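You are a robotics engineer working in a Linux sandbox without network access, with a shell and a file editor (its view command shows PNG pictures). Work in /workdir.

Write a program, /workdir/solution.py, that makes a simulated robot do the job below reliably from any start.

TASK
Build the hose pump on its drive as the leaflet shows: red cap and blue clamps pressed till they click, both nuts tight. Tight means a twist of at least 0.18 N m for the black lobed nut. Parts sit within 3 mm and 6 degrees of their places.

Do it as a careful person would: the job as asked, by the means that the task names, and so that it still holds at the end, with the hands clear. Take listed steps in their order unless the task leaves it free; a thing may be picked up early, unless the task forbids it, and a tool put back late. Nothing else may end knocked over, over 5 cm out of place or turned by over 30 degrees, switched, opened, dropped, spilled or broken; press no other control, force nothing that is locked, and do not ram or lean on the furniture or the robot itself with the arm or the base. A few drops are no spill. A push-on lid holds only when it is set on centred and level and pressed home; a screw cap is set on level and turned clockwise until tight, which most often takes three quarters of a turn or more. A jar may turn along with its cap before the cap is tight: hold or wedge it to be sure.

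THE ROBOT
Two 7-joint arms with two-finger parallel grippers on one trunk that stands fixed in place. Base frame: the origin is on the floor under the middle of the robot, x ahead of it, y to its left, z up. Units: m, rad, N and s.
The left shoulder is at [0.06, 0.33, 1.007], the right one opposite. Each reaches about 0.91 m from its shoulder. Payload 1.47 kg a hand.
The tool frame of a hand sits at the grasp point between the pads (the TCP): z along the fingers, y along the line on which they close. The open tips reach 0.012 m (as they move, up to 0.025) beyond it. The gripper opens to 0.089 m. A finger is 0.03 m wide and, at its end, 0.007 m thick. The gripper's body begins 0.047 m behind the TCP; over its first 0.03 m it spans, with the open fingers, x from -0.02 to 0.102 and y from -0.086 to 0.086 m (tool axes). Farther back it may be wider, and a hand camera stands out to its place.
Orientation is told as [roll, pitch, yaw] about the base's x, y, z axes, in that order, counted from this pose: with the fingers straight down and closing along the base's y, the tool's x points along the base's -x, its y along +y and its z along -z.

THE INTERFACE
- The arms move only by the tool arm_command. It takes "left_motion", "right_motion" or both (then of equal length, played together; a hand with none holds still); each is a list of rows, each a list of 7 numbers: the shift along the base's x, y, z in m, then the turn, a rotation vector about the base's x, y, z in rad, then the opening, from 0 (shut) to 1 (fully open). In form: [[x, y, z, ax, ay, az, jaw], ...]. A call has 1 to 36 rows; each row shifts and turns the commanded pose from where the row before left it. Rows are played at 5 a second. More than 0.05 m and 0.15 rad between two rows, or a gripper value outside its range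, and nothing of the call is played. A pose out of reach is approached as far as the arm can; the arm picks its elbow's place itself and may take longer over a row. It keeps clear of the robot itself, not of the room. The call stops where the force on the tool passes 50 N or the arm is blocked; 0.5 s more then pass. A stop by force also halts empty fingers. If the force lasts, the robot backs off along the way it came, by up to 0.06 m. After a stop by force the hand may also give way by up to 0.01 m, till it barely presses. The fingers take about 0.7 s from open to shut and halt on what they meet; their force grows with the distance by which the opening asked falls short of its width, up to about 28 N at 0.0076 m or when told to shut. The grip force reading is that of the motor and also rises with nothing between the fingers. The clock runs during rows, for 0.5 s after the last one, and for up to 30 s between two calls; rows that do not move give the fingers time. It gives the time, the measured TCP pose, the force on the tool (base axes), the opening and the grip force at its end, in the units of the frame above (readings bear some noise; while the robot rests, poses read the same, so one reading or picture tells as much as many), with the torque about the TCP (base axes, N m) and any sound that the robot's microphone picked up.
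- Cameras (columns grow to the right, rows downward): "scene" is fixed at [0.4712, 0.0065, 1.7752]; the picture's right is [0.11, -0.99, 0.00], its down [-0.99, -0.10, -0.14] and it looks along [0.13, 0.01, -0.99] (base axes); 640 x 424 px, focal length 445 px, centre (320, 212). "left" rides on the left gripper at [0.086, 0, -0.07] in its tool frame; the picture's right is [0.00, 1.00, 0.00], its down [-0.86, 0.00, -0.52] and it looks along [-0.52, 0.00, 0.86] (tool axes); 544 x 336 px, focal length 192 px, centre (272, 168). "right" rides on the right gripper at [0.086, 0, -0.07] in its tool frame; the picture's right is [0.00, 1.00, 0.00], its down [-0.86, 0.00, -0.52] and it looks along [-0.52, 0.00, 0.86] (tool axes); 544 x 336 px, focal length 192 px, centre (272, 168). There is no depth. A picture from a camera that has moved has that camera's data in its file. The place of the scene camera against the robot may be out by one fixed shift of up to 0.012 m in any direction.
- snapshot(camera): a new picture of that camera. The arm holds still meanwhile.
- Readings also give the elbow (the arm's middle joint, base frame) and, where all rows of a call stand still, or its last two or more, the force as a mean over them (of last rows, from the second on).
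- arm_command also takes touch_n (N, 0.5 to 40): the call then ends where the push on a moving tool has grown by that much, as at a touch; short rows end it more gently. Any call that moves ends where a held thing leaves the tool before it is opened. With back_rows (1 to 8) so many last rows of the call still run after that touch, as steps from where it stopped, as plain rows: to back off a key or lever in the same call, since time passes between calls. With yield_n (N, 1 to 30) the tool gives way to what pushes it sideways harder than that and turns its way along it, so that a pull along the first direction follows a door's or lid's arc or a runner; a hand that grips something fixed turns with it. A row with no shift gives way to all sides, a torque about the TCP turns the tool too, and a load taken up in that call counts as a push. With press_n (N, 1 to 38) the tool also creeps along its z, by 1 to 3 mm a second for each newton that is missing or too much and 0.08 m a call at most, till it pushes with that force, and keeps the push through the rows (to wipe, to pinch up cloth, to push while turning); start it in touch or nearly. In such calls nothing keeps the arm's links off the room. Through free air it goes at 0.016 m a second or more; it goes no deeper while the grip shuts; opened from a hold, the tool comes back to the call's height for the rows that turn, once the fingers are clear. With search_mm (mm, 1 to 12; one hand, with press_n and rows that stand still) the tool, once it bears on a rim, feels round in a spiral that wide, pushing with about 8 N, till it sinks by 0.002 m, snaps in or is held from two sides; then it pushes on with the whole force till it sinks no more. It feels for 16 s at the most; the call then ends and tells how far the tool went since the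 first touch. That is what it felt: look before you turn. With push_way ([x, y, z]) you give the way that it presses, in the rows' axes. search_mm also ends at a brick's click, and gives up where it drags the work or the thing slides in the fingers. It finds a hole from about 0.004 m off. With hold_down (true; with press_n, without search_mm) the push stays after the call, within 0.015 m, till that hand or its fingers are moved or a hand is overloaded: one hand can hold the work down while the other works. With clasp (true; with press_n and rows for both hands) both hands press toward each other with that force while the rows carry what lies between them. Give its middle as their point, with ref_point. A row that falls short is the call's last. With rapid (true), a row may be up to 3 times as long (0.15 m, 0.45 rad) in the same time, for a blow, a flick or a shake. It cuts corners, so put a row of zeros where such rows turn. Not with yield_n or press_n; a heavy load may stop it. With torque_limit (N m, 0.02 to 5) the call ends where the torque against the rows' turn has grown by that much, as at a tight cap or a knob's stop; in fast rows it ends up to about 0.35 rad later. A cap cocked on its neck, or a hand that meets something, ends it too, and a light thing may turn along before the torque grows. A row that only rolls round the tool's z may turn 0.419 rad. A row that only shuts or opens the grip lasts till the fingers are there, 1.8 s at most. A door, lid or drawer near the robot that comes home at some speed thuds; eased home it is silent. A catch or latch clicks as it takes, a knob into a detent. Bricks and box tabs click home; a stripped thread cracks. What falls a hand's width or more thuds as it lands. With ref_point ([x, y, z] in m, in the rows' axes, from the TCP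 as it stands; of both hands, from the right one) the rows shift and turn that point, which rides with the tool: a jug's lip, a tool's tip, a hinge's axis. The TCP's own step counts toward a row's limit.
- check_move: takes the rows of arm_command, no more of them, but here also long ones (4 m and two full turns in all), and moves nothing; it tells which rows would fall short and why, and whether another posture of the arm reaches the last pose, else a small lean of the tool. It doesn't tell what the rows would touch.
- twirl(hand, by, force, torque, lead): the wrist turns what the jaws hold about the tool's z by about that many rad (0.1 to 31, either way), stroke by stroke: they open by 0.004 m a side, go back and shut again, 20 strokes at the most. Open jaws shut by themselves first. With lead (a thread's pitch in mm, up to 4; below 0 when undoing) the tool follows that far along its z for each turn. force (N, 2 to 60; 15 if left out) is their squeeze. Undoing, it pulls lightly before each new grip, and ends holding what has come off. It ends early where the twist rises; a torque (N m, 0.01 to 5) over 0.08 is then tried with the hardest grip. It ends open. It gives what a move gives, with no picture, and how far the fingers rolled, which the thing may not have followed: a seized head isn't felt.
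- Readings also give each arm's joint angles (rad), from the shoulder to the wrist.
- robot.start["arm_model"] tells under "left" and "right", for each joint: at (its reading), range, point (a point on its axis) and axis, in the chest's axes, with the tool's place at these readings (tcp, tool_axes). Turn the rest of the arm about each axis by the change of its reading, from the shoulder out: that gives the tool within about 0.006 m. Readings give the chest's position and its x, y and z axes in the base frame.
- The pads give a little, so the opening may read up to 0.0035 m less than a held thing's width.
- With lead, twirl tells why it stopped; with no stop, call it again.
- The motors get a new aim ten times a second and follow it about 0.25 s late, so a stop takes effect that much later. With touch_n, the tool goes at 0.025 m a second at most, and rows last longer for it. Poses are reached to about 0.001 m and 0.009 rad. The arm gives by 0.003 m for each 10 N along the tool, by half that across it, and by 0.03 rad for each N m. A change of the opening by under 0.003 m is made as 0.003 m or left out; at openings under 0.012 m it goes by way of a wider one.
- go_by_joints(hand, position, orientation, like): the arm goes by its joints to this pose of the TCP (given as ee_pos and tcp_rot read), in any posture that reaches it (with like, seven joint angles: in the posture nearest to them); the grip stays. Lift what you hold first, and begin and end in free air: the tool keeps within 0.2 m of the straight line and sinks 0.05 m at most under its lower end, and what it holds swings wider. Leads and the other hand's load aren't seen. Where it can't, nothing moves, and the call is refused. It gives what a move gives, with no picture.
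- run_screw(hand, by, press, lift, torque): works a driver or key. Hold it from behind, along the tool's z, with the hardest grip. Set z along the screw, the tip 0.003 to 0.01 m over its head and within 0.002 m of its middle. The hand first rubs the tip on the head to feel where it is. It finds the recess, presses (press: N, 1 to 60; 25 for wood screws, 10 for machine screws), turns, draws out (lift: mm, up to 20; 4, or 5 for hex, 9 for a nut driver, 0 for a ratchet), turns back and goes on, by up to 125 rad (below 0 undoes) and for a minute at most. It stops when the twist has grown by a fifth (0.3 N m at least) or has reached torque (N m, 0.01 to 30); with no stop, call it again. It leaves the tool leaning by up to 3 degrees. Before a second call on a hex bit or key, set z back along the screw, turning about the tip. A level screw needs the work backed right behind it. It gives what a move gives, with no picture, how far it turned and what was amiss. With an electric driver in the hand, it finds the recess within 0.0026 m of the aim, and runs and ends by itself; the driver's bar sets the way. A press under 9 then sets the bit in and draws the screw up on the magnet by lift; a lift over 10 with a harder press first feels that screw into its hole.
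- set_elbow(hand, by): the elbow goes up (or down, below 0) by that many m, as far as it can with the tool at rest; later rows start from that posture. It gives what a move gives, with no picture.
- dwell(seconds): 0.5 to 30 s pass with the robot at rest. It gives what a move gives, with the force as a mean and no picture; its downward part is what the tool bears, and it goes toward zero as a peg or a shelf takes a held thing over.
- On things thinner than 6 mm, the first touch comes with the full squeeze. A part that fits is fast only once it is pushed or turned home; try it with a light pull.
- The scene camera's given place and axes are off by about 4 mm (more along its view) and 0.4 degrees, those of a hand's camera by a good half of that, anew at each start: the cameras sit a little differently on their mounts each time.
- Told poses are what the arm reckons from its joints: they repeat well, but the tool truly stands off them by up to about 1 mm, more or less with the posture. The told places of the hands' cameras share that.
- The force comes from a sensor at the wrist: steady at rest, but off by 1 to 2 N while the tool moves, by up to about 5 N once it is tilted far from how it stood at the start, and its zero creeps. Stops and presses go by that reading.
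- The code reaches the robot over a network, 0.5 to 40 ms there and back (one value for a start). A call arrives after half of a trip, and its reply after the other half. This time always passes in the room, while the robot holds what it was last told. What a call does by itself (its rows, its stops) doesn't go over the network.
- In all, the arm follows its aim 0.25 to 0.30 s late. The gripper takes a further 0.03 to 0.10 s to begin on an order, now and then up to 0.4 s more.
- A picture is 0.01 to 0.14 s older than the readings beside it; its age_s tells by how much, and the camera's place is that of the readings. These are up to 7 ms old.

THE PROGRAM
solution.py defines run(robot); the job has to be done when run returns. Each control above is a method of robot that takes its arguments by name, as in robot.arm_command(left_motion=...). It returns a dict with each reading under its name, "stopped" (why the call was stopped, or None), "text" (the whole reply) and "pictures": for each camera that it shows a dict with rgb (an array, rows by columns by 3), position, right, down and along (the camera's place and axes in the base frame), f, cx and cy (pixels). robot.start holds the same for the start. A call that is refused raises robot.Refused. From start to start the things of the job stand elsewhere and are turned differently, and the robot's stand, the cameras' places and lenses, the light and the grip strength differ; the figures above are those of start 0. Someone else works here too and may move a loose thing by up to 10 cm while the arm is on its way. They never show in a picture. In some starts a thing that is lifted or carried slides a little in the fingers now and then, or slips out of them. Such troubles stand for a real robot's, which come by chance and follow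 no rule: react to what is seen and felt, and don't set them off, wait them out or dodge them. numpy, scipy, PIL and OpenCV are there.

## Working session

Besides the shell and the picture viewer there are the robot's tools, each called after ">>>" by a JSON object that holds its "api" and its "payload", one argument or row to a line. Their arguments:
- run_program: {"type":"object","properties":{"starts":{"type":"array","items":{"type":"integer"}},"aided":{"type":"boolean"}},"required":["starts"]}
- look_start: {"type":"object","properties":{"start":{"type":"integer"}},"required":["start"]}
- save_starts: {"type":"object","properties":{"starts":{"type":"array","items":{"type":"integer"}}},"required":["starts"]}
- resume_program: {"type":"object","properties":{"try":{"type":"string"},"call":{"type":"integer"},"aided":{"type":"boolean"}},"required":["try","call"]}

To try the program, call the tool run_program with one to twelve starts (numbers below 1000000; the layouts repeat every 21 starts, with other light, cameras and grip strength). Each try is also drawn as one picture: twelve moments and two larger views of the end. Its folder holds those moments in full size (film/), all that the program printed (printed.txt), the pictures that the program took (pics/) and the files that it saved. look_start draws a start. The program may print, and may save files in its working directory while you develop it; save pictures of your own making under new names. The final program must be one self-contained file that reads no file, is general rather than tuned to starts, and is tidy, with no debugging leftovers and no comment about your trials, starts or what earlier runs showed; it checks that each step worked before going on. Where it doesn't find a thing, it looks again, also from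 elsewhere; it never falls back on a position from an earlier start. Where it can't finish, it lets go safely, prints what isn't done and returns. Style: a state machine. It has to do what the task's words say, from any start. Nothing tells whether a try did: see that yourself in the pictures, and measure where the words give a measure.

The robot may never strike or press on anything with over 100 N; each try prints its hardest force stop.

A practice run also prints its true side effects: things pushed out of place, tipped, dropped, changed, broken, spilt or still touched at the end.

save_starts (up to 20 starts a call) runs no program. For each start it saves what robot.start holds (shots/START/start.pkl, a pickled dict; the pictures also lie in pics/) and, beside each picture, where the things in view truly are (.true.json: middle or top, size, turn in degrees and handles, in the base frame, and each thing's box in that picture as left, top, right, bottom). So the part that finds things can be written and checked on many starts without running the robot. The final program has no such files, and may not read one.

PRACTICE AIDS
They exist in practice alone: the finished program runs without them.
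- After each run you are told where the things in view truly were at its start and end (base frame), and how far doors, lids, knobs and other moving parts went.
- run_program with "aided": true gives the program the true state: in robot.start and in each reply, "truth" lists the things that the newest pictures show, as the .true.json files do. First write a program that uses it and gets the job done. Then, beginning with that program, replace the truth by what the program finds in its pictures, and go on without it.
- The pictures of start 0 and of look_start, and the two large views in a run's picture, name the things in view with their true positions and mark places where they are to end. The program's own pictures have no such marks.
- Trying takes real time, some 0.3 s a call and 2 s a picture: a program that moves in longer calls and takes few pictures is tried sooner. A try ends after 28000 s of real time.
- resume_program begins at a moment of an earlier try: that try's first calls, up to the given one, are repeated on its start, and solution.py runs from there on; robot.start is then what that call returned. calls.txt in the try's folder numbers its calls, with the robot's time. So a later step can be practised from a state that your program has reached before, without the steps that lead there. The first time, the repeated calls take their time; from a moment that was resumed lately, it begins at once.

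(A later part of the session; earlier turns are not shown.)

```bash
cd /workdir; ls; ls runs | tail -20; ls runs/035_start233; cat runs/035_start233/printed.txt; wc -l runs/035_start233/calls.txt; wc -l src/*
```

```text
old
pics
runs
shots
solution.py
src
start0
tmp
034_start215
034_start216
034_start217
034_start218
034_start219
034_start220
034_start221
034_start222
035_start223
035_start224
035_start225
035_start226
035_start227
035_start228
035_start229
035_start230
035_start231
035_start232
035_start233
035_start234
calls.txt
film
film.png
pics
printed.txt
solution.py
Not done: clamp, clamp, track, cover, nut, nut
529 runs/035_start233/calls.txt
   92 src/a_head.py
  105 src/b_shapes.py
  144 src/c_models.py
  165 src/d_fit.py
  140 src/e_find.py
  299 src/f_arm.py
  349 src/g_plan.py
  449 src/h_job.py
 1743 total
```

```bash
cd /workdir; cat src/h_job.py
```

```text
# ---------------------------------------------------------------- the job, as a state machine

HAND_MOUNT_FREE = slack(3, 3, 3, 0.4, 0.4, 0.4)
SCENE_MOUNT_FREE = slack(8, 8, 3, 0.1, 0.1, 0.3)
LOOKOUTS = [("left", -30), ("left", 0), ("right", 20), ("right", -5)]
MAX_TRIES = 30
STROKE = 0.05
SEATED, NUT_STARTED = 2.5 * MM, 8 * MM
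SLIDES = [(0, 0), (4, 0), (9, 0), (-4, 0), (0, 9), (0, -9)]
NUT_TURN = 38.0


class Job:
    """Each state is a method that returns the next state."""

    def __init__(self, robot):
        self.robot = robot
        self.left, self.right = Arm(robot, "left"), Arm(robot, "right")
        self.bench = Bench(self.left, self.right)
        self.scene, self.scene_mount = None, Pose()
        self.plan, self.surveyed, self.unfound, self.tries = None, False, 0, 0

    def run(self, state):
        while state:
            try:
                state = state()
            except (Setback, self.robot.Refused) as setback:
                print(f"Setback: {setback}.")
                self.tries += 1
                state = self.recover if self.tries < MAX_TRIES else self.give_up

    @property
    def step(self):
        return next((step for step in STEPS if step not in self.bench.built), None)

    @property
    def seat(self):
        return self.bench.seat(self.step, self.plan.seat)

    def take_turn(self, arm):
        (self.right if arm is self.left else self.left).park()
        return arm

    # measuring

    def look_round(self, arm, hover, opening, quarters):
        """Pictures from a pose, with the hand rolled by quarter turns and last unrolled."""
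        points = self.bench.points()

        def free(pose, angle):
            return (abs(arm.twist(pose) - angle) < MAX_TWIST
                    and all(arm.room(spun(pose, angle * k / 4), opening, points) > 6 * MM for k in range(1, 5)))

        for rise in np.arange(0, 0.1, 0.02):
            pose = arm.pulled_in(hover.shifted(UP * rise))
            angles = sorted((angle for angle in (-QUARTER, QUARTER, -HALF, HALF) if free(pose, angle)),
                            key=lambda angle: (abs(angle), abs(arm.twist(pose) - angle)))[:quarters]
            if angles:
                break
        angles = sorted(angles, key=abs)[::-1] + [0.0]
        arm.opening = opening
        if arm.load:
            arm.carry(spun(pose, angles[0]), points)
        elif pose.lean > 3.1:
            arm.travel(spun(pose, angles[0]))
        else:
            arm.travel(pose)
            arm.spin(angles[0])
        views = [arm.look()]
        for before, angle in zip(angles, angles[1:]):
            arm.spin(angle - before)
            views.append(arm.look())
        return views

    def refine(self, arm, views, thing):
        """Fits a thing to several views. The first time, that also shows how the camera sits on this hand."""
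        mount_free = FIXED if arm.calibrated or len(views) < 3 else HAND_MOUNT_FREE
        free = slack(4, 4, 2 if mount_free is FIXED else 0.3, 0, 0, 4)
        spreads = (2, 1.5, 1, 1, 1) if arm.calibrated else (8, 6, 4, 3, 2, 1.5, 1, 1, 1)
        others = self.bench.solids(without=thing)
        pose, thing.score = fit(views, *thing.solid, free, others, spreads, mount_free=mount_free)
        thing.pose = pose.shifted(UP * (thing.pose.t[2] - pose.t[2]))
        if mount_free is not FIXED and thing.score > SEEN:
            arm.mount, arm.calibrated = views[0].mount, True
        return thing.score > 0.3

    def locate_drive(self, views):
        """Measures the drive, and the rotor on it, from the left hand."""
        bench = self.bench
        if not (any(bench.follow_drive(view, 0.25) for view in views[::-1])
                and self.refine(self.left, views, bench.drive)):
            raise Setback("the drive is not where it was")
        if self.step and self.step.on_rotor:
            square = bench.square_rotor()
            guesses = [bench.drive.pose @ square.turned(UP * play * DEG) for play in (-5, 0, 5)]
            rotor, _ = best_of(views, ROTOR.prisms + ROLLERS_ON_ROTOR[:len(bench.built) - 1], guesses,
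                               slack(0.5, 0.5, 1.5, 0, 0, 5), [bench.drive.solid])
            rotor = bench.drive.pose.inverse() @ rotor
            bench.built[STEPS[0]] = Pose.level(*rotor.t[:2], square.t[2], rotor.yaw)

    def note_hold(self):
        """Sees how the part looks in the fingers while it still rests on the bench."""
        grip, arm = self.plan.grip, self.plan.grip.arm
        grip.seen, _ = fit([arm.own_view(arm.look())], grip.kind.prisms, grip.held, slack(1.5, 1, 1.5, 0.5, 1, 4))
        if grip.kind.large:
            up = arm.pose.R[2]
            grip.held = grip.seen.shifted(up * (up @ (grip.held.t - grip.seen.t)))

    def check_hold(self, view):
        """Sees whether the part has slid in the fingers. Only a large part shows well enough for finer changes."""
        grip, arm = self.plan.grip, self.plan.grip.arm
        views, prisms = [arm.own_view(view)], grip.kind.prisms
        guesses = [grip.seen.shifted(-arm.pose.R[2] * down * MM).turned(Y * pitch * DEG, np.zeros(3))
                   for down, pitch in SLIDES]
        slid, slid_support = best_of(views, prisms, guesses, slack(0.7, 0.5, 3, 0.5, 4, 3))
        kept, support = fit(views, prisms, grip.seen, slack(0.7, 0.7, 0.7, 0.5, 1, 2))
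        has_slid = slid_support > max(support + 0.15, SEEN)
        if has_slid or grip.kind.large:
            seen = slid if has_slid else kept
            grip.held, grip.seen = seen @ grip.seen.inverse() @ grip.held, seen

    def height(self):
        """How far the held part is over its seat."""
        return self.left.pose.t[2] - self.plan.grip.tool_at(self.seat).t[2]

    def seen_seated(self):
        """Whether a picture from between the open fingers shows the part in its seat."""
        kind, seat = self.step.kind, self.seat
        aside = at_height((self.plan.grip.in_hand(self.left.pose).pose.t - seat.t)[:2], 0.0)
        rises, yaws = np.arange(0, self.step.entry + 4 * MM, 4 * MM), (0, 20, 40) if kind is NUT else [0]
        guesses = [seat.shifted(shift + UP * rise).turned(UP * yaw * DEG)
                   for shift, rise, yaw in product((0, aside), rises, yaws)]
        pose, support = best_of([self.left.look()], kind.prisms, guesses, slack(0.7, 0.7, 3, 0.5, 0.5, 4),
                                self.bench.solids())
        return support > 0.22 and pose.t[2] - seat.t[2] < 4 * MM

    # states: finding things

    def survey(self):
        """Clears the scene camera's view and looks for what the parts stand among."""
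        bench = self.bench
        self.left.park()
        self.right.park()
        picture = self.robot.snapshot(camera="scene")["pictures"]["scene"]
        axes = Rotation.from_matrix(np.array([picture["right"], picture["down"], picture["along"]]).T).as_matrix()
        self.scene = View(picture, Pose(axes, picture["position"]), self.scene_mount)
        bench.find_setting(self.scene)
        if bench.follow_drive(self.scene, 1.0):
            return self.measure_drive
        self.scene = None
        return self.search

    def measure_drive(self):
        arm = self.take_turn(self.left)
        over = at_height(self.bench.drive.pose.t[:2], TRAVEL_Z + 0.03)
        hover = tool_pose(over, bearing(over - arm.shoulder))
        self.locate_drive(self.look_round(arm, hover, JAW, 1 if arm.calibrated else 3))
        return self.take_stock if self.scene else self.choose

    def take_stock(self):
        """Corrects the scene camera's place by the measured drive, and finds the parts in its picture."""
        bench, view, self.scene = self.bench, self.scene, None
        _, support = fit([view], *bench.drive.solid, FIXED, bench.solids(without=bench.drive), (6, 4, 3, 2, 1.5, 1),
                         mount_free=SCENE_MOUNT_FREE)
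        if support > SEEN:
            self.scene_mount = view.mount
        view.mount = self.scene_mount
        bench.find_setting(view)
        bench.observe(view, WORK_LOW, WORK_HIGH, bench.doubted)
        return self.search

    def search(self):
        """Looks for whatever is missing with the hands' cameras, from several places."""
        bench = self.bench
        for name, azimuth in LOOKOUTS:
            if bench.drive and not bench.missing(*PARTS):
                break
            arm = self.take_turn(getattr(self, name))
            spot = at_height((arm.shoulder + 0.6 * heading(azimuth * DEG))[:2], 0.96)
            for view in self.look_round(arm, tool_pose(spot, azimuth * DEG), JAW, 3):
                if bench.drive is None:
                    bench.follow_drive(view, 1.0)
                bench.observe(view, spot[:2] - 0.3, spot[:2] + 0.3)
        self.surveyed, self.unfound = True, bench.missing(*PARTS)
        if self.unfound:
            bench.doubted.clear()
        return self.choose

    # states: deciding

    def choose(self):
        bench = self.bench
        self.tries += 1
        if self.tries > MAX_TRIES:
            return self.give_up
        if self.step is None:
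            return self.finish
        if bench.drive is None or bench.front is None:
            raise Setback("the drive or the bench's edge is not to be seen")
        if not self.left.calibrated:
            return self.measure_drive
        if not self.surveyed or bench.missing(*PARTS) > self.unfound:
            return self.survey
        self.plan = bench.plan_for(self.step)
        if self.plan is None:
            self.tries += MAX_TRIES // 5
            bench.doubt(self.step.kind)
            raise Setback(f"no way is found to fetch the {self.step.kind.name}")
        return self.approach

    # states: taking and leaving

    def approach(self):
        """Looks at the thing from over it, and checks that the planned grip still fits."""
        plan, bench = self.plan, self.bench
        thing, grip, arm = plan.thing, plan.grip, self.take_turn(plan.grip.arm)
        opening, expected = grip.width + GAP_TO_TAKE, Thing(thing.kind, thing.pose)
        with bench.attempt(grip):
            views = self.look_round(arm, grip.tool.shifted(UP * HOVER), opening, 1 if arm.calibrated else 2)
        if thing is bench.drive:
            self.locate_drive(views)
        else:
            nearby = expected.middle[:2] - 0.14, expected.middle[:2] + 0.14
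            bench.observe(views[-1], *nearby)
            if thing in bench.loose:
                bench.check_pose(views, thing)
                if not self.refine(arm, views, thing):
                    bench.loose.remove(thing)
                    bench.observe(views[-1], *nearby)
            if thing not in bench.loose:
                bench.doubted.append(expected.middle)
                return self.choose
        if length(thing.middle - expected.middle) > 0.015 or thing.up @ expected.up < 0.9:
            return self.choose
        plan.grip = grip = grip.renewed(thing)
        points = bench.points(without=thing)
        room = min(arm.room(grip.tool.shifted(UP * rise), opening, points) for rise in np.arange(0, HOVER, 5 * MM))
        if room < 2 * MM or not arm.reaches(grip.tool, strain=1):
            bench.failed_grips.append(grip)
            return self.choose
        return self.grasp

    def grasp(self):
        thing, grip, arm = self.plan.thing, self.plan.grip, self.plan.grip.arm
        with self.bench.attempt(grip):
            arm.move(arm.pulled_in(grip.tool.shifted(UP * HOVER)), grip.tool.shifted(UP * (HOVER - 0.01)), step=0.02)
            arm.raise_elbow()
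            if arm.lower([(arm.pose.t[2] - grip.tool.t[2], 4 * MM)], touch=6):
                raise Setback(f"the fingers met something at the {thing.kind.name}")
            arm.set_jaws(0)
            if abs(arm.width - grip.width) > 3 * MM:
                arm.release(GAP_TO_TAKE)
                raise Setback(f"the fingers missed the {thing.kind.name}")
        grip.shut_on(thing, arm.pose)
        if thing is self.bench.drive:
            return self.drag
        arm.load = grip
        self.bench.loose.remove(thing)
        self.note_hold()
        return self.set_down if self.plan.seat is None else self.align

    def drag(self):
        """Slides the drive by its shaft, no farther in one stroke than the shaft stays between the pads."""
        arm, drive = self.left, self.bench.drive
        shift = at_height((self.plan.goal.t - drive.pose.t)[:2], 0.0)
        stroke = unit(shift) * min(length(shift) + 0.012, STROKE)
        try:
            arm.move(arm.pose.shifted(stroke), step=5 * MM)
        finally:
            arm.release(GAP_TO_TAKE)
        drive.pose = drive.pose.shifted(0.7 * stroke)
        arm.move(arm.pose.shifted(UP * 0.06), step=0.02)
        return self.measure_drive

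    def set_down(self):
        bench, plan = self.bench, self.plan
        thing, grip, arm, goal = plan.thing, plan.grip, plan.grip.arm, plan.goal
        arm.carry(grip.tool_at(goal).shifted(UP * CARRY_HEIGHT), bench.points())
        self.check_hold(arm.look())
        arm.move(grip.tool_at(goal).shifted(UP * CARRY_HEIGHT), step=0.01)
        arm.lower([(arm.pose.t[2] - grip.tool_at(goal).t[2] - 8 * MM, 4 * MM), (12 * MM, 1 * MM)], touch=3)
        if arm.pose.t[2] - grip.tool_at(goal).t[2] > 9 * MM:
            bench.doubted.append(goal.t)
            raise Setback(f"something lies where the {thing.kind.name} was to go")
        thing.pose = thing.kind.resting(goal.R, grip.in_hand(arm.pose).middle[:2])
        bench.loose.append(thing)
        arm.release(GAP_TO_TAKE)
        arm.move(arm.pose.shifted(UP * HOVER), step=0.02)
        return self.choose

    # states: building

    def align(self):
        """Brings the part over its seat, measuring both on the way down."""
        bench, arm, grip, step = self.bench, self.left, self.plan.grip, self.step
        top = max(thing.hull[:, 2].max() for thing in bench.assembly())
        rise = top + 8 * MM - Thing(step.kind, self.seat).hull[:, 2].min()
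        views = self.look_round(arm, grip.tool_at(self.seat).shifted(UP * rise), 0, 1)
        self.locate_drive(views)
        self.check_hold(views[-1])
        if not arm.reaches(grip.tool_at(self.seat), strain=1):
            raise Setback(f"the seat of the {step.kind.name} is out of reach")
        for _ in range(2):
            over = grip.tool_at(self.seat).shifted(UP * (step.entry + 5 * MM))
            arm.move(Pose(over.R, at_height(over.t[:2], arm.pose.t[2])), over, step=0.015)
            views.append(arm.look())
            self.locate_drive(views)
            self.check_hold(views[-1])
        arm.move(grip.tool_at(self.seat).shifted(UP * (step.entry + 4 * MM)))
        return self.insert

    def insert(self):
        """Lowers the part till it touches; where that is too early, feels round for the way in."""
        arm, step = self.left, self.step
        arm.clicked = False
        legs = [(self.height() - step.entry + 4 * MM, 1 * MM), (step.entry - 7 * MM, 3 * MM), (6 * MM, 1 * MM)]
        arm.lower(legs, touch=5)
        if self.height() > (NUT_STARTED if step.kind is NUT else SEATED):
            arm.feel_in()
        if step.kind is NUT:
            return self.start_nut
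        if self.height() > SEATED:
            arm.lower([(self.height() + 2 * MM, 2 * MM)], touch=8)
        if self.height() > 2 * SEATED:
            return self.withdraw
        if step.kind is PLATE:
            self.bench.built[STEPS[0]] = self.bench.square_rotor()
            arm.spin(wrap(arm.pose.yaw - self.plan.grip.tool_at(self.seat).yaw))
        arm.release(GAP_TO_LEAVE)
        if step.kind in (CAP, CLAMP):
            return self.press
        if self.seen_seated():
            return self.leave
        arm.take_again(self.plan.grip)
        return self.withdraw

    def withdraw(self):
        """Lifts a part that did not go in; it is set down and taken anew."""
        self.left.move(self.left.pose.shifted(UP * (self.step.entry + 0.015 - self.height())), step=GENTLE)
        raise Setback(f"the {self.step.kind.name} did not go into its seat")

    def press(self):
        """Makes a part click home, or takes it again."""
        arm, grip = self.left, self.plan.grip
        left_at = arm.pose
        if arm.clicked or arm.press_home(Thing(self.step.kind, self.seat), grip.tool_at(self.seat).R):
            return self.leave
        arm.move(Pose(left_at.R, at_height(left_at.t[:2], arm.pose.t[2] + 0.012)), step=GENTLE)
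        arm.set_jaws(grip.width + GAP_TO_LEAVE)
        arm.lower([(arm.pose.t[2] - left_at.t[2], 3 * MM)], touch=6)
        arm.take_again(grip)
        return self.withdraw

    def start_nut(self):
        """Turns the nut onto the thread. The fingers stay shut till a light pull shows that it has caught."""
        arm = self.left
        for _ in range(3):
            arm.spin(0.6)
            if arm.held_fast():
                return self.tighten
            arm.spin(-0.6)
            arm.lower([(self.height() - 4 * MM, 1 * MM)], touch=5)
            arm.feel_in()
        return self.withdraw

    def tighten(self):
        """Runs the nut down its stud till the twist rises; asks for less twist if the pads slip on it."""
        arm, rolled, torque = self.left, 0.0, 0.26
        arm.load = None
        for _ in range(7):
            turned, stopped = arm.twirl(max(NUT_TURN + 6 - rolled, 5), torque)
            rolled += turned
            if arm.width < self.plan.grip.width / 2:
                raise Setback("the nut is no longer between the fingers")
            if stopped:
                if "torque asked" in stopped and (abs(rolled - NUT_TURN) < 4 or self.seen_seated()):
                    return self.leave
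                break
            if rolled > NUT_TURN + 5:
                torque = max(torque - 0.03, 0.2)
        return self.unscrew

    def unscrew(self):
        """Takes off a nut that did not come tight on the cover."""
        arm, grip = self.left, self.plan.grip
        for _ in range(4):
            arm.twirl(-31, 0.4)
            if arm.width < grip.width + 3 * MM:
                arm.take_again(grip)
                return self.withdraw
        return self.give_up

    def leave(self):
        bench, arm, step = self.bench, self.left, self.step
        bench.built[step] = step.seats[self.plan.seat]
        bench.failed_grips.clear()
        self.tries = 0
        arm.move(arm.pose.shifted(UP * 0.06), step=GENTLE)
        return self.press_again if arm.popped and step.kind in (CAP, CLAMP, TRACK) else self.choose

    def press_again(self):
        """Something was heard to come unclipped: presses the clipped parts again, and sees that they are there."""
        bench, arm = self.bench, self.left
        arm.popped = False
        for step in [step for step in bench.built if step.kind in (CAP, CLAMP)]:
            part = Thing(step.kind, bench.drive.pose @ bench.built[step])
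            clicked = arm.press_home(part, arm.pose.R)
            arm.move(arm.overhead(arm.pose).shifted(UP * 0.01), step=GENTLE)
            if clicked:
                break
            colour, share = arm.look().colour(part)
            if share > 0.2 and colour < 0.3:
                del bench.built[step]
                bench.upset.add(step.kind)
        return self.choose

    # states: troubles and the end

    def recover(self):
        """Gets the hands clear, sets down what they hold, and looks at everything again."""
        self.surveyed = False
        if self.plan and self.plan.thing.kind.falls:
            self.bench.upset.add(self.plan.thing.kind)
        for arm in (self.left, self.right):
            if not arm.parked:
                arm.move(arm.overhead(arm.pose), step=0.02)
            if arm.load:
                self.plan = first(first(self.bench.placings(self.plan.thing, arm.load, ring)) for ring in RINGS)
                if self.plan is None:
                    raise Setback("there is no room to set the part down")
                return self.set_down
        return self.survey

    def give_up(self):
        with suppress(Setback, self.robot.Refused):
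            if self.recover() == self.set_down:
                self.set_down()
        with suppress(Setback, self.robot.Refused):
            self.finish()
        print("Not done:", ", ".join(step.kind.name for step in STEPS if step not in self.bench.built))

    def finish(self):
        self.left.park()
        self.right.park()


def run(robot):
    job = Job(robot)
    job.run(job.survey)
```

```bash
cd /workdir; cat src/g_plan.py
```

```text
# ---------------------------------------------------------------- the leaflet's steps, and how to grip for them

class Step:
    """One part and its seat, on the drive or on the rotor.

    entry: how far over its seat the part first meets what guides it.
    turns: in how many ways, turned about the upright, it fits there.
    """

    def __init__(self, kind, xy, z, entry, turns, on_rotor=False):
        self.kind, self.entry, self.on_rotor = kind, entry * MM, on_rotor
        lie = Y_UP @ Pose(t=(0, 16.5 * MM, -6 * MM)) if kind is CLAMP else Pose()
        self.seats = [Pose.level(*np.multiply(xy, MM), z * MM, k * FULL / turns) @ lie for k in range(turns)]


STEPS = [Step(ROTOR, (0, 0), DECK + 2, 52.5, 4),
         *(Step(ROLLER, xy, 5, 28, 24, on_rotor=True) for xy in PINS),
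         Step(PLATE, (0, 0), 26, 27, 4, on_rotor=True),
         Step(CAP, (0, 0), 103, 9.5, 24),
         *(Step(CLAMP, xy, DECK, 9, 2) for xy in SOCKETS),
         Step(TRACK, (0, 0), DECK, 51.5, 1),
         Step(COVER, (0, 0), DECK + 36, 15.5, 1),
         *(Step(NUT, xy, DECK + 41, 10.5, 24) for xy in STUDS)]
PUMP = np.vstack([DRIVE.hull] + [(STEPS[0].seats[0] if step.on_rotor else Pose())(step.seats[0](step.kind.hull))
                                 for step in STEPS])
GAP_TO_TAKE, GAP_TO_LEAVE = 16 * MM, 5 * MM
HOVER = 0.05
TILTS, STEEP_TILTS = [0, 10, 20, 30, 38, 45], [60, 52]
RINGS = [(0.38, 0.68), (0.68, 0.78), (0.78, 1.2)]


def first(options):
    return next(filter(None, options), None)


def best_first(rated_options):
    return [option for _, option in sorted(rated_options, key=lambda pair: -pair[0])]


def gap_to(corners, thing):
    """How far a thing lies from the patch of bench that these points span."""
    patch = cv2.convexHull(np.float32(corners[:, :2]))
    return -cv2.pointPolygonTest(patch, tuple(map(float, thing.middle[:2])), True) - thing.kind.radius


class Grip:
    """A way for one arm to hold a thing.

    tool: the tool's pose for it.
    held, seen: the thing's pose in the tool's frame, and how that appears to the hand's camera.
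    """

    def __init__(self, arm, thing, pinch, facing, tilt):
        self.arm, self.kind, self.pinch, self.width = arm, thing.kind, pinch, pinch.width
        self.facing, self.tilt = facing, tilt
        centre = thing.pose(pinch.centre)
        corner = math.copysign(15 * MM, -tilt)
        ahead = corner * max(0.0, 1 - abs(tilt) / (45 * DEG))
        if tilt > 50 * DEG and not thing.upright:
            ahead = 2 * MM if thing.up[2] < -0.9 else -4 * MM
        floor = thing.hull[:, 2].min() + (thing.kind.tips if thing.upright else 1.5 * MM)
        tool = tool_pose(at_height((centre + ahead * heading(facing))[:2], floor), facing, tilt)
        self.tool = tool @ Pose(t=(-corner, 0, -tip_reach(pinch.width)))
        self.held = self.seen = self.tool.inverse() @ thing.pose

    def renewed(self, thing):
        """The same grip on the thing as it is now known to lie."""
        across = bearing(thing.pose.R @ self.pinch.axis)
        return Grip(self.arm, thing, self.pinch, self.facing + wrap(across + QUARTER - self.facing, HALF), self.tilt)

    def resembles(self, other):
        return (other.arm is self.arm and length(self.tool.t - other.tool.t) < 0.03
                and length(self.tool.turn_to(other.tool)) < 12 * DEG)

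    def shut_on(self, thing, tool):
        """Notes where the thing lies in the hand once the fingers have pushed it to their middle."""
        held = tool.inverse() @ thing.pose
        centre, across = held(self.pinch.centre), held.R @ self.pinch.axis
        if self.pinch.flat:
            held = held.turned(np.cross(across, Y) * np.sign(across[1]), centre)
        self.held = held.shifted(-Y * centre[1])

    def in_hand(self, tool):
        return Thing(self.kind, tool @ self.held)

    def tool_at(self, pose):
        """The tool's pose when the held thing has this pose."""
        return pose @ self.held.inverse()


class Plan:
    """To take a thing with a grip and bring it to a pose: on the bench, or as the seat of a step."""

    def __init__(self, thing, grip, goal, seat=None):
        self.thing, self.grip, self.goal, self.seat = thing, grip, goal, seat


class Bench:
    """What is known to stand where, and what the arms can do about it."""

    def __init__(self, left, right):
        self.left, self.arms = left, (left, right)
        self.front = self.leaflet = self.drive = None
        self.loose, self.built, self.doubted, self.failed_grips, self.upset = [], {}, [], [], set()

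    @contextmanager
    def attempt(self, grip):
        """Counts the grip as failed, unless what is done with it runs to its end."""
        self.failed_grips.append(grip)
        yield
        self.failed_grips.pop()

    def on_drive(self, step, pose):
        """A pose of a step's part, which is kept relative to what carries it, in the drive's frame."""
        return self.built[STEPS[0]] @ pose if step.on_rotor else pose

    def riders(self):
        return [(step.kind, self.on_drive(step, pose)) for step, pose in self.built.items()]

    def assembly(self):
        return [self.drive] + [Thing(kind, self.drive.pose @ pose) for kind, pose in self.riders()]

    def things(self, without=None):
        things = [self.leaflet, *(self.assembly() if self.drive else ()), *self.loose]
        return [thing for thing in things if thing is not None and thing is not without]

    def solids(self, without=None):
        return [thing.solid for thing in self.things(without)]

    def points(self, without=None):
        return np.vstack([np.zeros((0, 3))] + [thing.hull for thing in self.things(without)])

    def seat(self, step, index=0):
        return self.drive.pose @ self.on_drive(step, step.seats[index])

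    def square_rotor(self):
        """The rotor's pose on the drive in the middle of its play on the shaft."""
        return min(STEPS[0].seats, key=lambda seat: length(seat.turn_to(self.built[STEPS[0]])))

    def missing(self, *kinds):
        return sum(kind.count for kind in kinds) - sum(thing.kind in kinds for thing in self.things())

    def find_setting(self, view):
        self.front, self.leaflet = find_front(view) or self.front, find_leaflet(view) or self.leaflet

    def follow_drive(self, view, distance):
        """Whether the view shows the drive, where it was or up to some distance from there."""
        low, high = WORK_LOW, WORK_HIGH
        if self.drive:
            pose, support = fit([view], *self.drive.solid, slack(10, 10, 1, 0, 0, 4), self.solids(without=self.drive),
                                (10, 6, 4, 3, 2, 1.5, 1))
            if support > 0.4:
                self.drive.pose = Pose.level(*pose.t[:2], BENCH_Z, pose.yaw)
                return True
            low, high = np.maximum(low, pose.t[:2] - distance), np.minimum(high, pose.t[:2] + distance)
        found = find_things(view, DRIVE, low, high, [self.leaflet] if self.leaflet else [],
                            [(kind.prisms, pose) for kind, pose in self.riders()])
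        if found:
            self.drive = self.drive or found[0]
            self.drive.pose = found[0].pose
        return bool(found)

    def observe(self, view, low, high, doubted=()):
        """Brings up to date what lies loose between two corners of the bench."""
        free = slack(6, 6, 0, 0, 0, 10)
        for thing in list(self.loose):
            others, xy = self.solids(without=thing), thing.middle[:2]
            if (low < xy).all() and (xy < high).all() and view.colour(thing, others)[1] > 0.8:
                seen = Thing(thing.kind, *fit([view], *thing.solid, free, others, (5, 3, 2, 1.5, 1, 1)))
                if seen.score * (0.7 + view.colour(seen, others)[0]) > SEEN:
                    thing.pose = seen.pose
                elif view.colour(thing, others)[0] < 0.5 or thing.kind is PLATE:
                    self.loose.remove(thing)
        for kind in PARTS:
            if self.missing(kind):
                found = [thing for thing in find_things(view, kind, low, high, self.things(), upset=kind in self.upset)
                         if all(length(thing.middle - spot) > 0.02 for spot in doubted)]
                self.loose += found[:self.missing(kind)]

    def doubt(self, kind):
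        """Forgets the loose things of a kind, so that they are looked for anew and from elsewhere."""
        self.doubted += [thing.middle for thing in self.loose if thing.kind is kind]
        self.loose = [thing for thing in self.loose if thing.kind is not kind]

    def check_pose(self, views, thing):
        """Sees how a thing is turned, and which way up it lies if it may have fallen over."""
        kind, others = thing.kind, self.solids(without=thing)
        tries = [best_fit(views, kind, [guess], lambda _: others) for guess in guesses_at(kind, thing.pose)]
        if kind in self.upset:
            rolled = [thing.pose.shifted(6 * MM * heading(k * QUARTER)) for k in range(4)]
            tries += [best_fit(views, kind, [guess], lambda _: others, (10, 7, 5, 3, 2, 1.5, 1))
                      for guess in rolled + lies_at(kind, thing.middle[:2])]
        thing.pose = max(tries, key=lambda tried: evidence(views, tried, others) + (tried is tries[0])).pose

    def ease(self, arm, tool, opening, points, need, rise=HOVER):
        """How comfortable a pose is for an arm, in mm of room less penalties; None if it will not do."""
        if not (arm.reaches(tool) and arm.reaches(tool.shifted(UP * rise)) and arm.spare_height(tool, opening) > 0):
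            return None
        room = arm.room(tool, opening, points)
        if room < need:
            return None
        span, _, roll, _, _ = arm.posture(tool)
        return min(room, 15 * MM) / MM - 0.4 * roll ** 2 - max(0, span - 0.62) / (4 * MM)

    def rated_grips(self, thing, arms, tilts, points, need):
        """The grips with which the thing can be taken where it lies, each with how comfortable it is."""
        pinches = [pinch for pinch in thing.kind.pinches if abs(thing.pose.R[2] @ pinch.axis) < 0.12]
        for tilt, arm, pinch, side in product(tilts, arms, pinches, (-1, 1)):
            grip = Grip(arm, thing, pinch, bearing(thing.pose.R @ pinch.axis) + side * QUARTER, tilt * DEG)
            opening, failures = pinch.width + GAP_TO_TAKE, sum(map(grip.resembles, self.failed_grips))
            ease = self.ease(arm, grip.tool, opening, points, need)
            if ease is not None and failures < 2 and arm.room(grip.tool, opening, thing.hull) > 1 * MM:
                yield ease - 0.12 * abs(tilt) - 20 * failures, grip

    def grips(self, thing, arms, tilts, points=None):
        """The grips with which the thing can be taken among the others, the most comfortable first."""
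        points = self.points(without=thing) if points is None else points
        return best_first(self.rated_grips(thing, arms, tilts, points, 4 * MM))

    def hemmed_in(self, thing, drive, need):
        """Whether the pump, once it is built at this pose, would keep both hands from the thing."""
        return not any(self.rated_grips(thing, self.arms, TILTS, drive(PUMP), need))

    def building(self, thing, step):
        """A plan that takes the thing straight to its seat, if the left arm can do that."""
        points = self.points(without=thing)
        for grip in self.grips(thing, [self.left], [0]) if thing.upright else ():
            options = []
            for index in range(len(step.seats)):
                tool = grip.tool_at(self.seat(step, index))
                ease = self.ease(self.left, tool, grip.width + GAP_TO_LEAVE, points, 0.8 * MM, step.entry + 0.01)
                if ease is not None:
                    options.append((ease, index))
            if options:
                index = max(options)[1]
                return Plan(thing, grip, self.seat(step, index), index)
        return None

    def spots(self, thing, arm, reach, ring, taken):
        """Places for the thing within this arm's reach and a ring round the left shoulder, the roomiest first."""
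        xy = Chart((0.3, -0.35), (0.85, 0.6), 0.01).xy.reshape(-1, 2)
        far, radius = length(xy - self.left.shoulder[:2]), thing.kind.radius
        room, inland = taken.query(xy)[0], self.front.inverse()(at_height(xy, 0.0))[:, 0]
        usable = ((np.minimum(room, inland) > 0.65 * radius + 0.015) & (far > ring[0]) & (far < ring[1])
                  & (length(xy - arm.shoulder[:2]) < reach))
        worth = np.minimum(room - radius, 1.5 * (inland - radius)).clip(max=0.07) - 0.03 * length(xy - thing.middle[:2])
        for _ in range(8):
            if not usable.any():
                return
            best = xy[usable][worth[usable].argmax()]
            usable &= length(xy - best) > 0.04
            yield best

    def placings(self, thing, grip, ring, stand_up=False, keep_free=()):
        """Plans that set the thing down with this grip, as it lay or up to a quarter turn nearer to upright."""
        points, arm, swing = self.points(without=thing), grip.arm, min(thing.lean, QUARTER) * stand_up
        tilt = grip.tilt - swing
        if stand_up and grip.in_hand(tool_pose(grip.tool.t, 0, tilt)).lean > thing.lean - swing + 20 * DEG:
            return
        taken = cKDTree(np.vstack([points, *self.doubted, *keep_free])[:, :2])
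        for xy in self.spots(thing, arm, 0.7 + 0.2 * max(tilt, 0), ring, taken):
            options = []
            for facing in np.arange(0, FULL, 30 * DEG):
                goal = thing.kind.resting(tool_pose(grip.tool.t, facing, tilt).R @ grip.held.R, xy)
                goal = goal.shifted(UP * max(0, 0.5 * MM - arm.spare_height(grip.tool_at(goal), grip.width)))
                ease = self.ease(arm, grip.tool_at(goal), grip.width + GAP_TO_TAKE, points, 8 * MM)
                hull = goal(thing.kind.hull)
                gap = min(taken.query(hull[:, :2])[0].min(), self.front.inverse()(hull)[:, 0].min())
                if ease is not None and gap > 0.014:
                    options.append((ease, Plan(thing, grip, goal)))
            yield from best_first(options)

    def moves(self, thing, stand_up=False, keep_free=()):
        """Plans that take the thing to another place on the bench."""
        tried, tilts = Counter(), STEEP_TILTS if stand_up else TILTS + STEEP_TILTS
        for ring, grip in product(RINGS, self.grips(thing, self.arms, tilts)):
            tried[ring, grip.arm, grip.tilt] += 1
            if tried[ring, grip.arm, grip.tilt] < 4:
                yield from self.placings(thing, grip, ring, stand_up, keep_free)

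    def route(self, thing, step, depth):
        """The first of so many moves, after which the thing can be built in, or is no longer upside down."""
        if depth == 0:
            return self.building(thing, step)
        stand_up = depth == 1 and not thing.upright
        for plan in islice(self.moves(thing, stand_up), 60):
            pose, thing.pose = thing.pose, plan.goal
            follows = (stand_up and not thing.upright) or self.route(thing, step, depth - 1)
            thing.pose = pose
            if follows:
                return plan
        return None

    def plan_for(self, step):
        """What to do next for this step."""
        if not self.within_reach(self.drive.pose, 0.69):
            return self.sliding()
        hemmed = [thing for thing in self.loose if not self.built and self.hemmed_in(thing, self.drive.pose, 6 * MM)]
        things = sorted((thing for thing in self.loose if thing.kind is step.kind),
                        key=lambda thing: (not thing.upright, length(thing.middle - self.left.shoulder)))
        return first(chain((first(self.moves(thing)) or self.freeing(thing) for thing in hemmed),
                           (self.route(thing, step, depth) for depth in range(3) for thing in things),
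                           map(self.freeing, things)))

    def freeing(self, thing):
        """A plan that moves what keeps the hands from a thing: a part beside it, or the drive while it is bare."""
        fixed = np.vstack([other.hull for other in self.things() if other not in self.loose])
        for grip in self.grips(thing, self.arms, TILTS, fixed)[:10]:
            in_way = [other for other in self.loose if other is not thing
                      and grip.arm.room(grip.tool, grip.width + GAP_TO_TAKE, other.hull) < 4 * MM]
            plan = self.clearing(in_way, [np.linspace(grip.tool.t, grip.tool(-0.15 * UP), 6)])
            if plan:
                return plan
        if not self.built and self.hemmed_in(thing, self.drive.pose, 6 * MM):
            return self.sliding(away_from=thing)
        return None

    def clearing(self, things, keep_free):
        """A plan that moves one of these things away, if all of them can be moved."""
        plans = [first(self.moves(thing, keep_free=keep_free)) for thing in things]
        return plans[0] if plans and all(plans) else None

    def within_reach(self, drive, limit):
        """Whether the left arm, fingers down, gets over the studs, the sockets and the track's legs."""
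        spots = drive(at_height(np.array(STUDS + SOCKETS + [(49, -30), (-49, -30)]) * MM, 0.0))
        return length((spots - self.left.shoulder)[:, :2]).max() < limit

    def sliding(self, away_from=None):
        """A plan that slides the drive within reach and off a thing with the least ado, or first clears its way."""
        drive, options = self.drive.pose, []
        corners = drive(at_height(DRIVE.prisms[0].loops[0], 0.0))
        gaps = {thing: gap_to(corners, thing) for thing in self.loose}
        for xy in Chart((-0.24, -0.16), (0.01, 0.17), 0.01).xy.reshape(-1, 2):
            shift = at_height(xy, 0.0)
            if not self.within_reach(drive.shifted(shift), 0.675):
                continue
            if self.front.inverse()(corners + shift)[:, 0].min() < 0.015:
                continue
            lane = np.vstack([corners, corners + shift])
            in_way = [thing for thing, gap in gaps.items() if gap_to(lane, thing) < min(gap - 1 * MM, 0.015)]
            options.append((-length(shift) - 0.04 * len(in_way), (shift, in_way)))
        options = ((shift, in_way) for shift, in_way in best_first(options)
                   if not (away_from and self.hemmed_in(away_from, drive.shifted(shift), 8 * MM)))
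        grip = first(self.grips(self.drive, [self.left], TILTS))
        plans = (self.clearing(in_way, [self.drive.hull + shift * share for share in (0.33, 0.67, 1)]) if in_way
                 else Plan(self.drive, grip, drive.shifted(shift)) for shift, in_way in islice(options, 40))
        return grip and first(plans)
```

View /workdir/runs/035_start233/film.png

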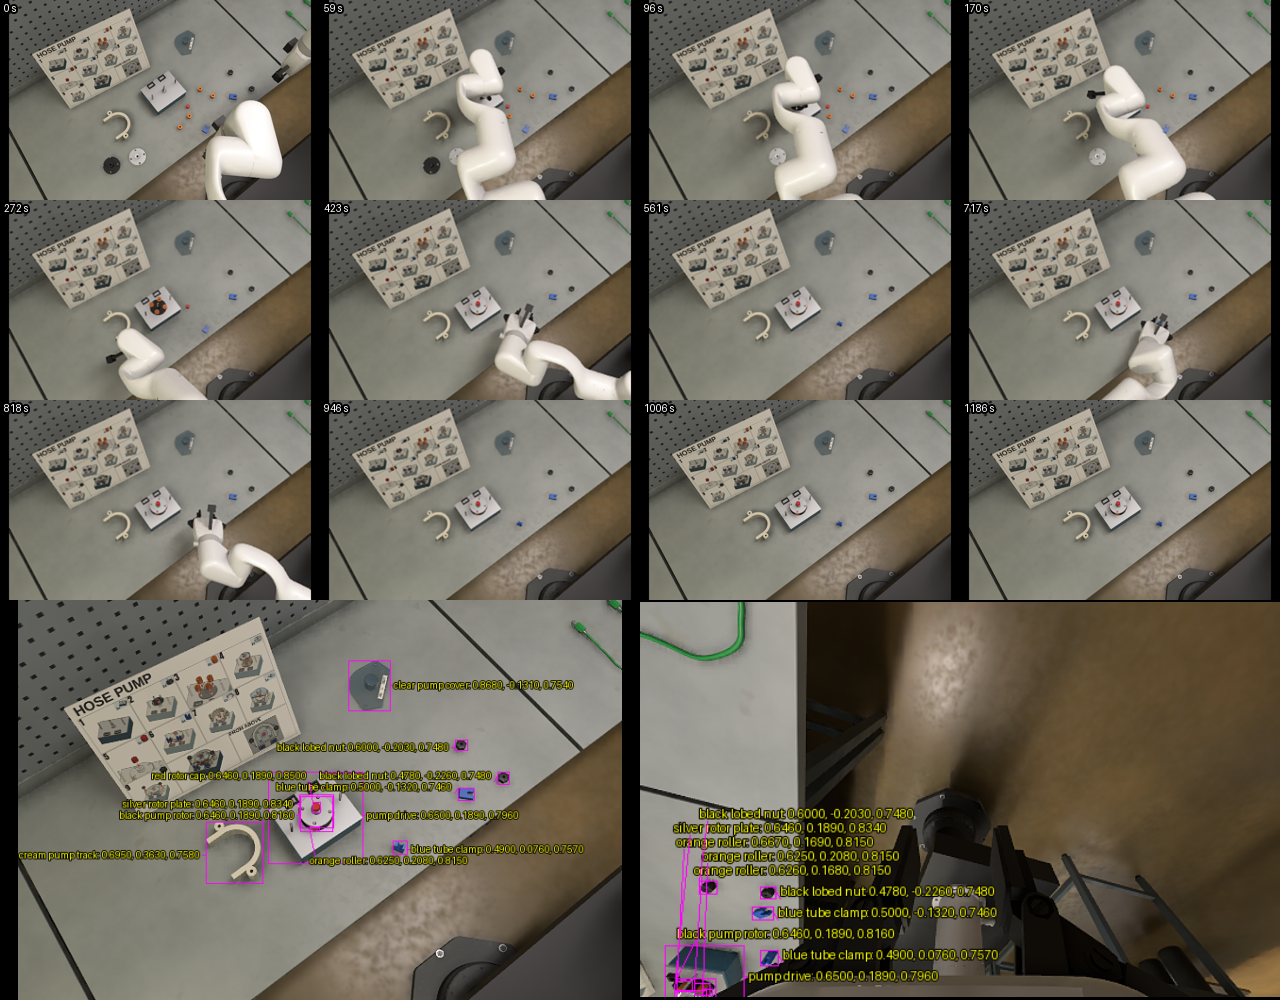

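```bash
cd /workdir; cut -c1-170 runs/035_start233/calls.txt | sed -n '235,400p'; ls runs/035_start233/pics | wc -l; ls runs/035_start233/pics | grep png | tail -90 | tr '\n' ' '
```

```text
235 442.1 s snapshot
236 450.4 s arm_command
237 450.4 s snapshot
238 452.3 s arm_command
239 452.3 s snapshot
240 461.1 s arm_command
241 461.1 s snapshot
242 463.8 s arm_command
243 463.8 s snapshot
244 465.7 s arm_command
245 465.7 s snapshot
246 472.1 s arm_command
247 475.1 s go_by_joints
248 481.9 s arm_command
249 483.7 s set_elbow
250 485.4 s arm_command
251 487.4 s arm_command
252 487.4 s snapshot
253 489.3 s arm_command
254 489.3 s snapshot
255 497.1 s arm_command
256 498.1 s arm_command
257 501.3 s go_by_joints
258 501.3 s snapshot
259 509.7 s arm_command
260 509.7 s snapshot
261 511.6 s arm_command
262 511.6 s snapshot
263 520.2 s arm_command
264 520.2 s snapshot
265 522.9 s arm_command
266 522.9 s snapshot
267 524.9 s arm_command
268 524.9 s snapshot
269 531.3 s arm_command
270 534.5 s go_by_joints
271 541.2 s arm_command
272 543.1 s set_elbow
273 544.8 s arm_command
274 546.7 s arm_command
275 546.7 s snapshot
276 548.7 s arm_command
277 548.7 s snapshot
278 556.5 s arm_command
279 557.4 s arm_command
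280 560.6 s go_by_joints
281 560.6 s snapshot
282 568.9 s arm_command
283 568.9 s snapshot
284 570.8 s arm_command
285 570.8 s snapshot
286 579.4 s arm_command
287 579.4 s snapshot
288 582.1 s arm_command
289 582.1 s snapshot
290 584.0 s arm_command
291 584.1 s snapshot
292 590.5 s arm_command
293 593.5 s go_by_joints
294 600.2 s arm_command
295 602.0 s set_elbow
296 603.7 s arm_command
297 605.6 s arm_command
298 605.7 s snapshot
299 607.6 s arm_command
300 607.6 s snapshot
301 615.5 s arm_command
302 616.4 s arm_command
303 619.9 s go_by_joints
304 619.9 s snapshot
305 628.2 s arm_command
306 628.2 s snapshot
307 630.2 s arm_command
308 630.2 s snapshot
309 638.8 s arm_command
310 638.8 s snapshot
311 641.6 s arm_command
312 641.6 s snapshot
313 643.5 s arm_command
314 643.5 s snapshot
315 649.9 s arm_command
316 653.3 s go_by_joints
317 660.0 s arm_command
318 661.9 s set_elbow
319 663.6 s arm_command
320 665.5 s arm_command
321 665.5 s snapshot
322 667.5 s arm_command
323 667.5 s snapshot
324 675.3 s arm_command
325 676.2 s arm_command
326 680.3 s go_by_joints
327 680.3 s snapshot
328 688.6 s arm_command
329 688.6 s snapshot
330 690.6 s arm_command
331 690.6 s snapshot
332 699.3 s arm_command
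333 699.3 s snapshot
334 702.1 s arm_command
335 702.1 s snapshot
336 704.0 s arm_command
337 704.0 s snapshot
338 708.5 s arm_command
339 711.2 s set_elbow
340 712.9 s arm_command
341 714.8 s arm_command
342 714.8 s snapshot
343 716.8 s arm_command
344 716.8 s snapshot
345 724.7 s arm_command
346 727.9 s go_by_joints
347 727.9 s snapshot
348 736.7 s arm_command
349 736.7 s snapshot
350 738.7 s arm_command
351 738.7 s snapshot
352 747.8 s arm_command
353 747.8 s snapshot
354 750.6 s arm_command
355 750.6 s snapshot
356 752.5 s arm_command
357 752.5 s snapshot
358 757.1 s arm_command
359 759.8 s set_elbow
360 761.5 s arm_command
361 763.4 s arm_command
362 763.4 s snapshot
363 765.4 s arm_command
364 765.4 s snapshot
365 773.3 s arm_command
366 777.0 s go_by_joints
367 777.0 s snapshot
368 785.8 s arm_command
369 785.8 s snapshot
370 787.7 s arm_command
371 787.7 s snapshot
372 797.0 s arm_command
373 797.0 s snapshot
374 799.7 s arm_command
375 799.7 s snapshot
376 801.6 s arm_command
377 801.6 s snapshot
378 808.1 s arm_command
379 811.4 s go_by_joints
380 818.1 s arm_command
381 820.0 s set_elbow
382 821.7 s arm_command
383 823.6 s arm_command
384 823.6 s snapshot
385 825.5 s arm_command
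386 825.5 s snapshot
387 833.4 s arm_command
388 834.3 s arm_command
389 837.9 s go_by_joints
390 837.9 s snapshot
391 846.5 s arm_command
392 846.6 s snapshot
393 848.5 s arm_command
394 848.5 s snapshot
395 857.6 s arm_command
396 857.6 s snapshot
397 860.3 s arm_command
398 860.3 s snapshot
399 862.3 s arm_command
400 862.3 s snapshot
382
330_left.png 332_left.png 340_right.png 342_right.png 346_scene.png 348_left.png 350_left.png 352_left.png 354_left.png 356_left.png 364_right.png 366_right.png 370_scene.png 372_left.png 374_left.png 376_left.png 378_left.png 380_left.png 385_left.png 388_left.png 391_scene.png 393_left.png 395_left.png 397_left.png 399_left.png 401_left.png 406_left.png 408_left.png 412_scene.png 414_left.png 416_left.png 418_left.png 420_left.png 422_left.png 430_right.png 432_right.png 436_scene.png 438_left.png 440_left.png 442_left.png 444_left.png 446_left.png 454_right.png 456_right.png 460_scene.png 462_left.png 464_left.png 466_left.png 468_left.png 470_left.png 475_left.png 477_left.png 481_scene.png 483_left.png 485_left.png 487_left.png 489_left.png 491_left.png 498_right.png 500_right.png 505_scene.png 507_left.png 509_left.png 511_left.png 513_left.png 515_left.png 520_left.png 522_left.png 525_scene.png 527_left.png 529_left.png 531_left.png 533_left.png 535_left.png 540_left.png 542_left.png 545_scene.png 547_left.png 549_left.png 551_left.png 553_left.png 555_left.png 560_left.png 562_left.png 565_scene.png 567_left.png 569_left.png 571_left.png 573_left.png 575_left.png 
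```

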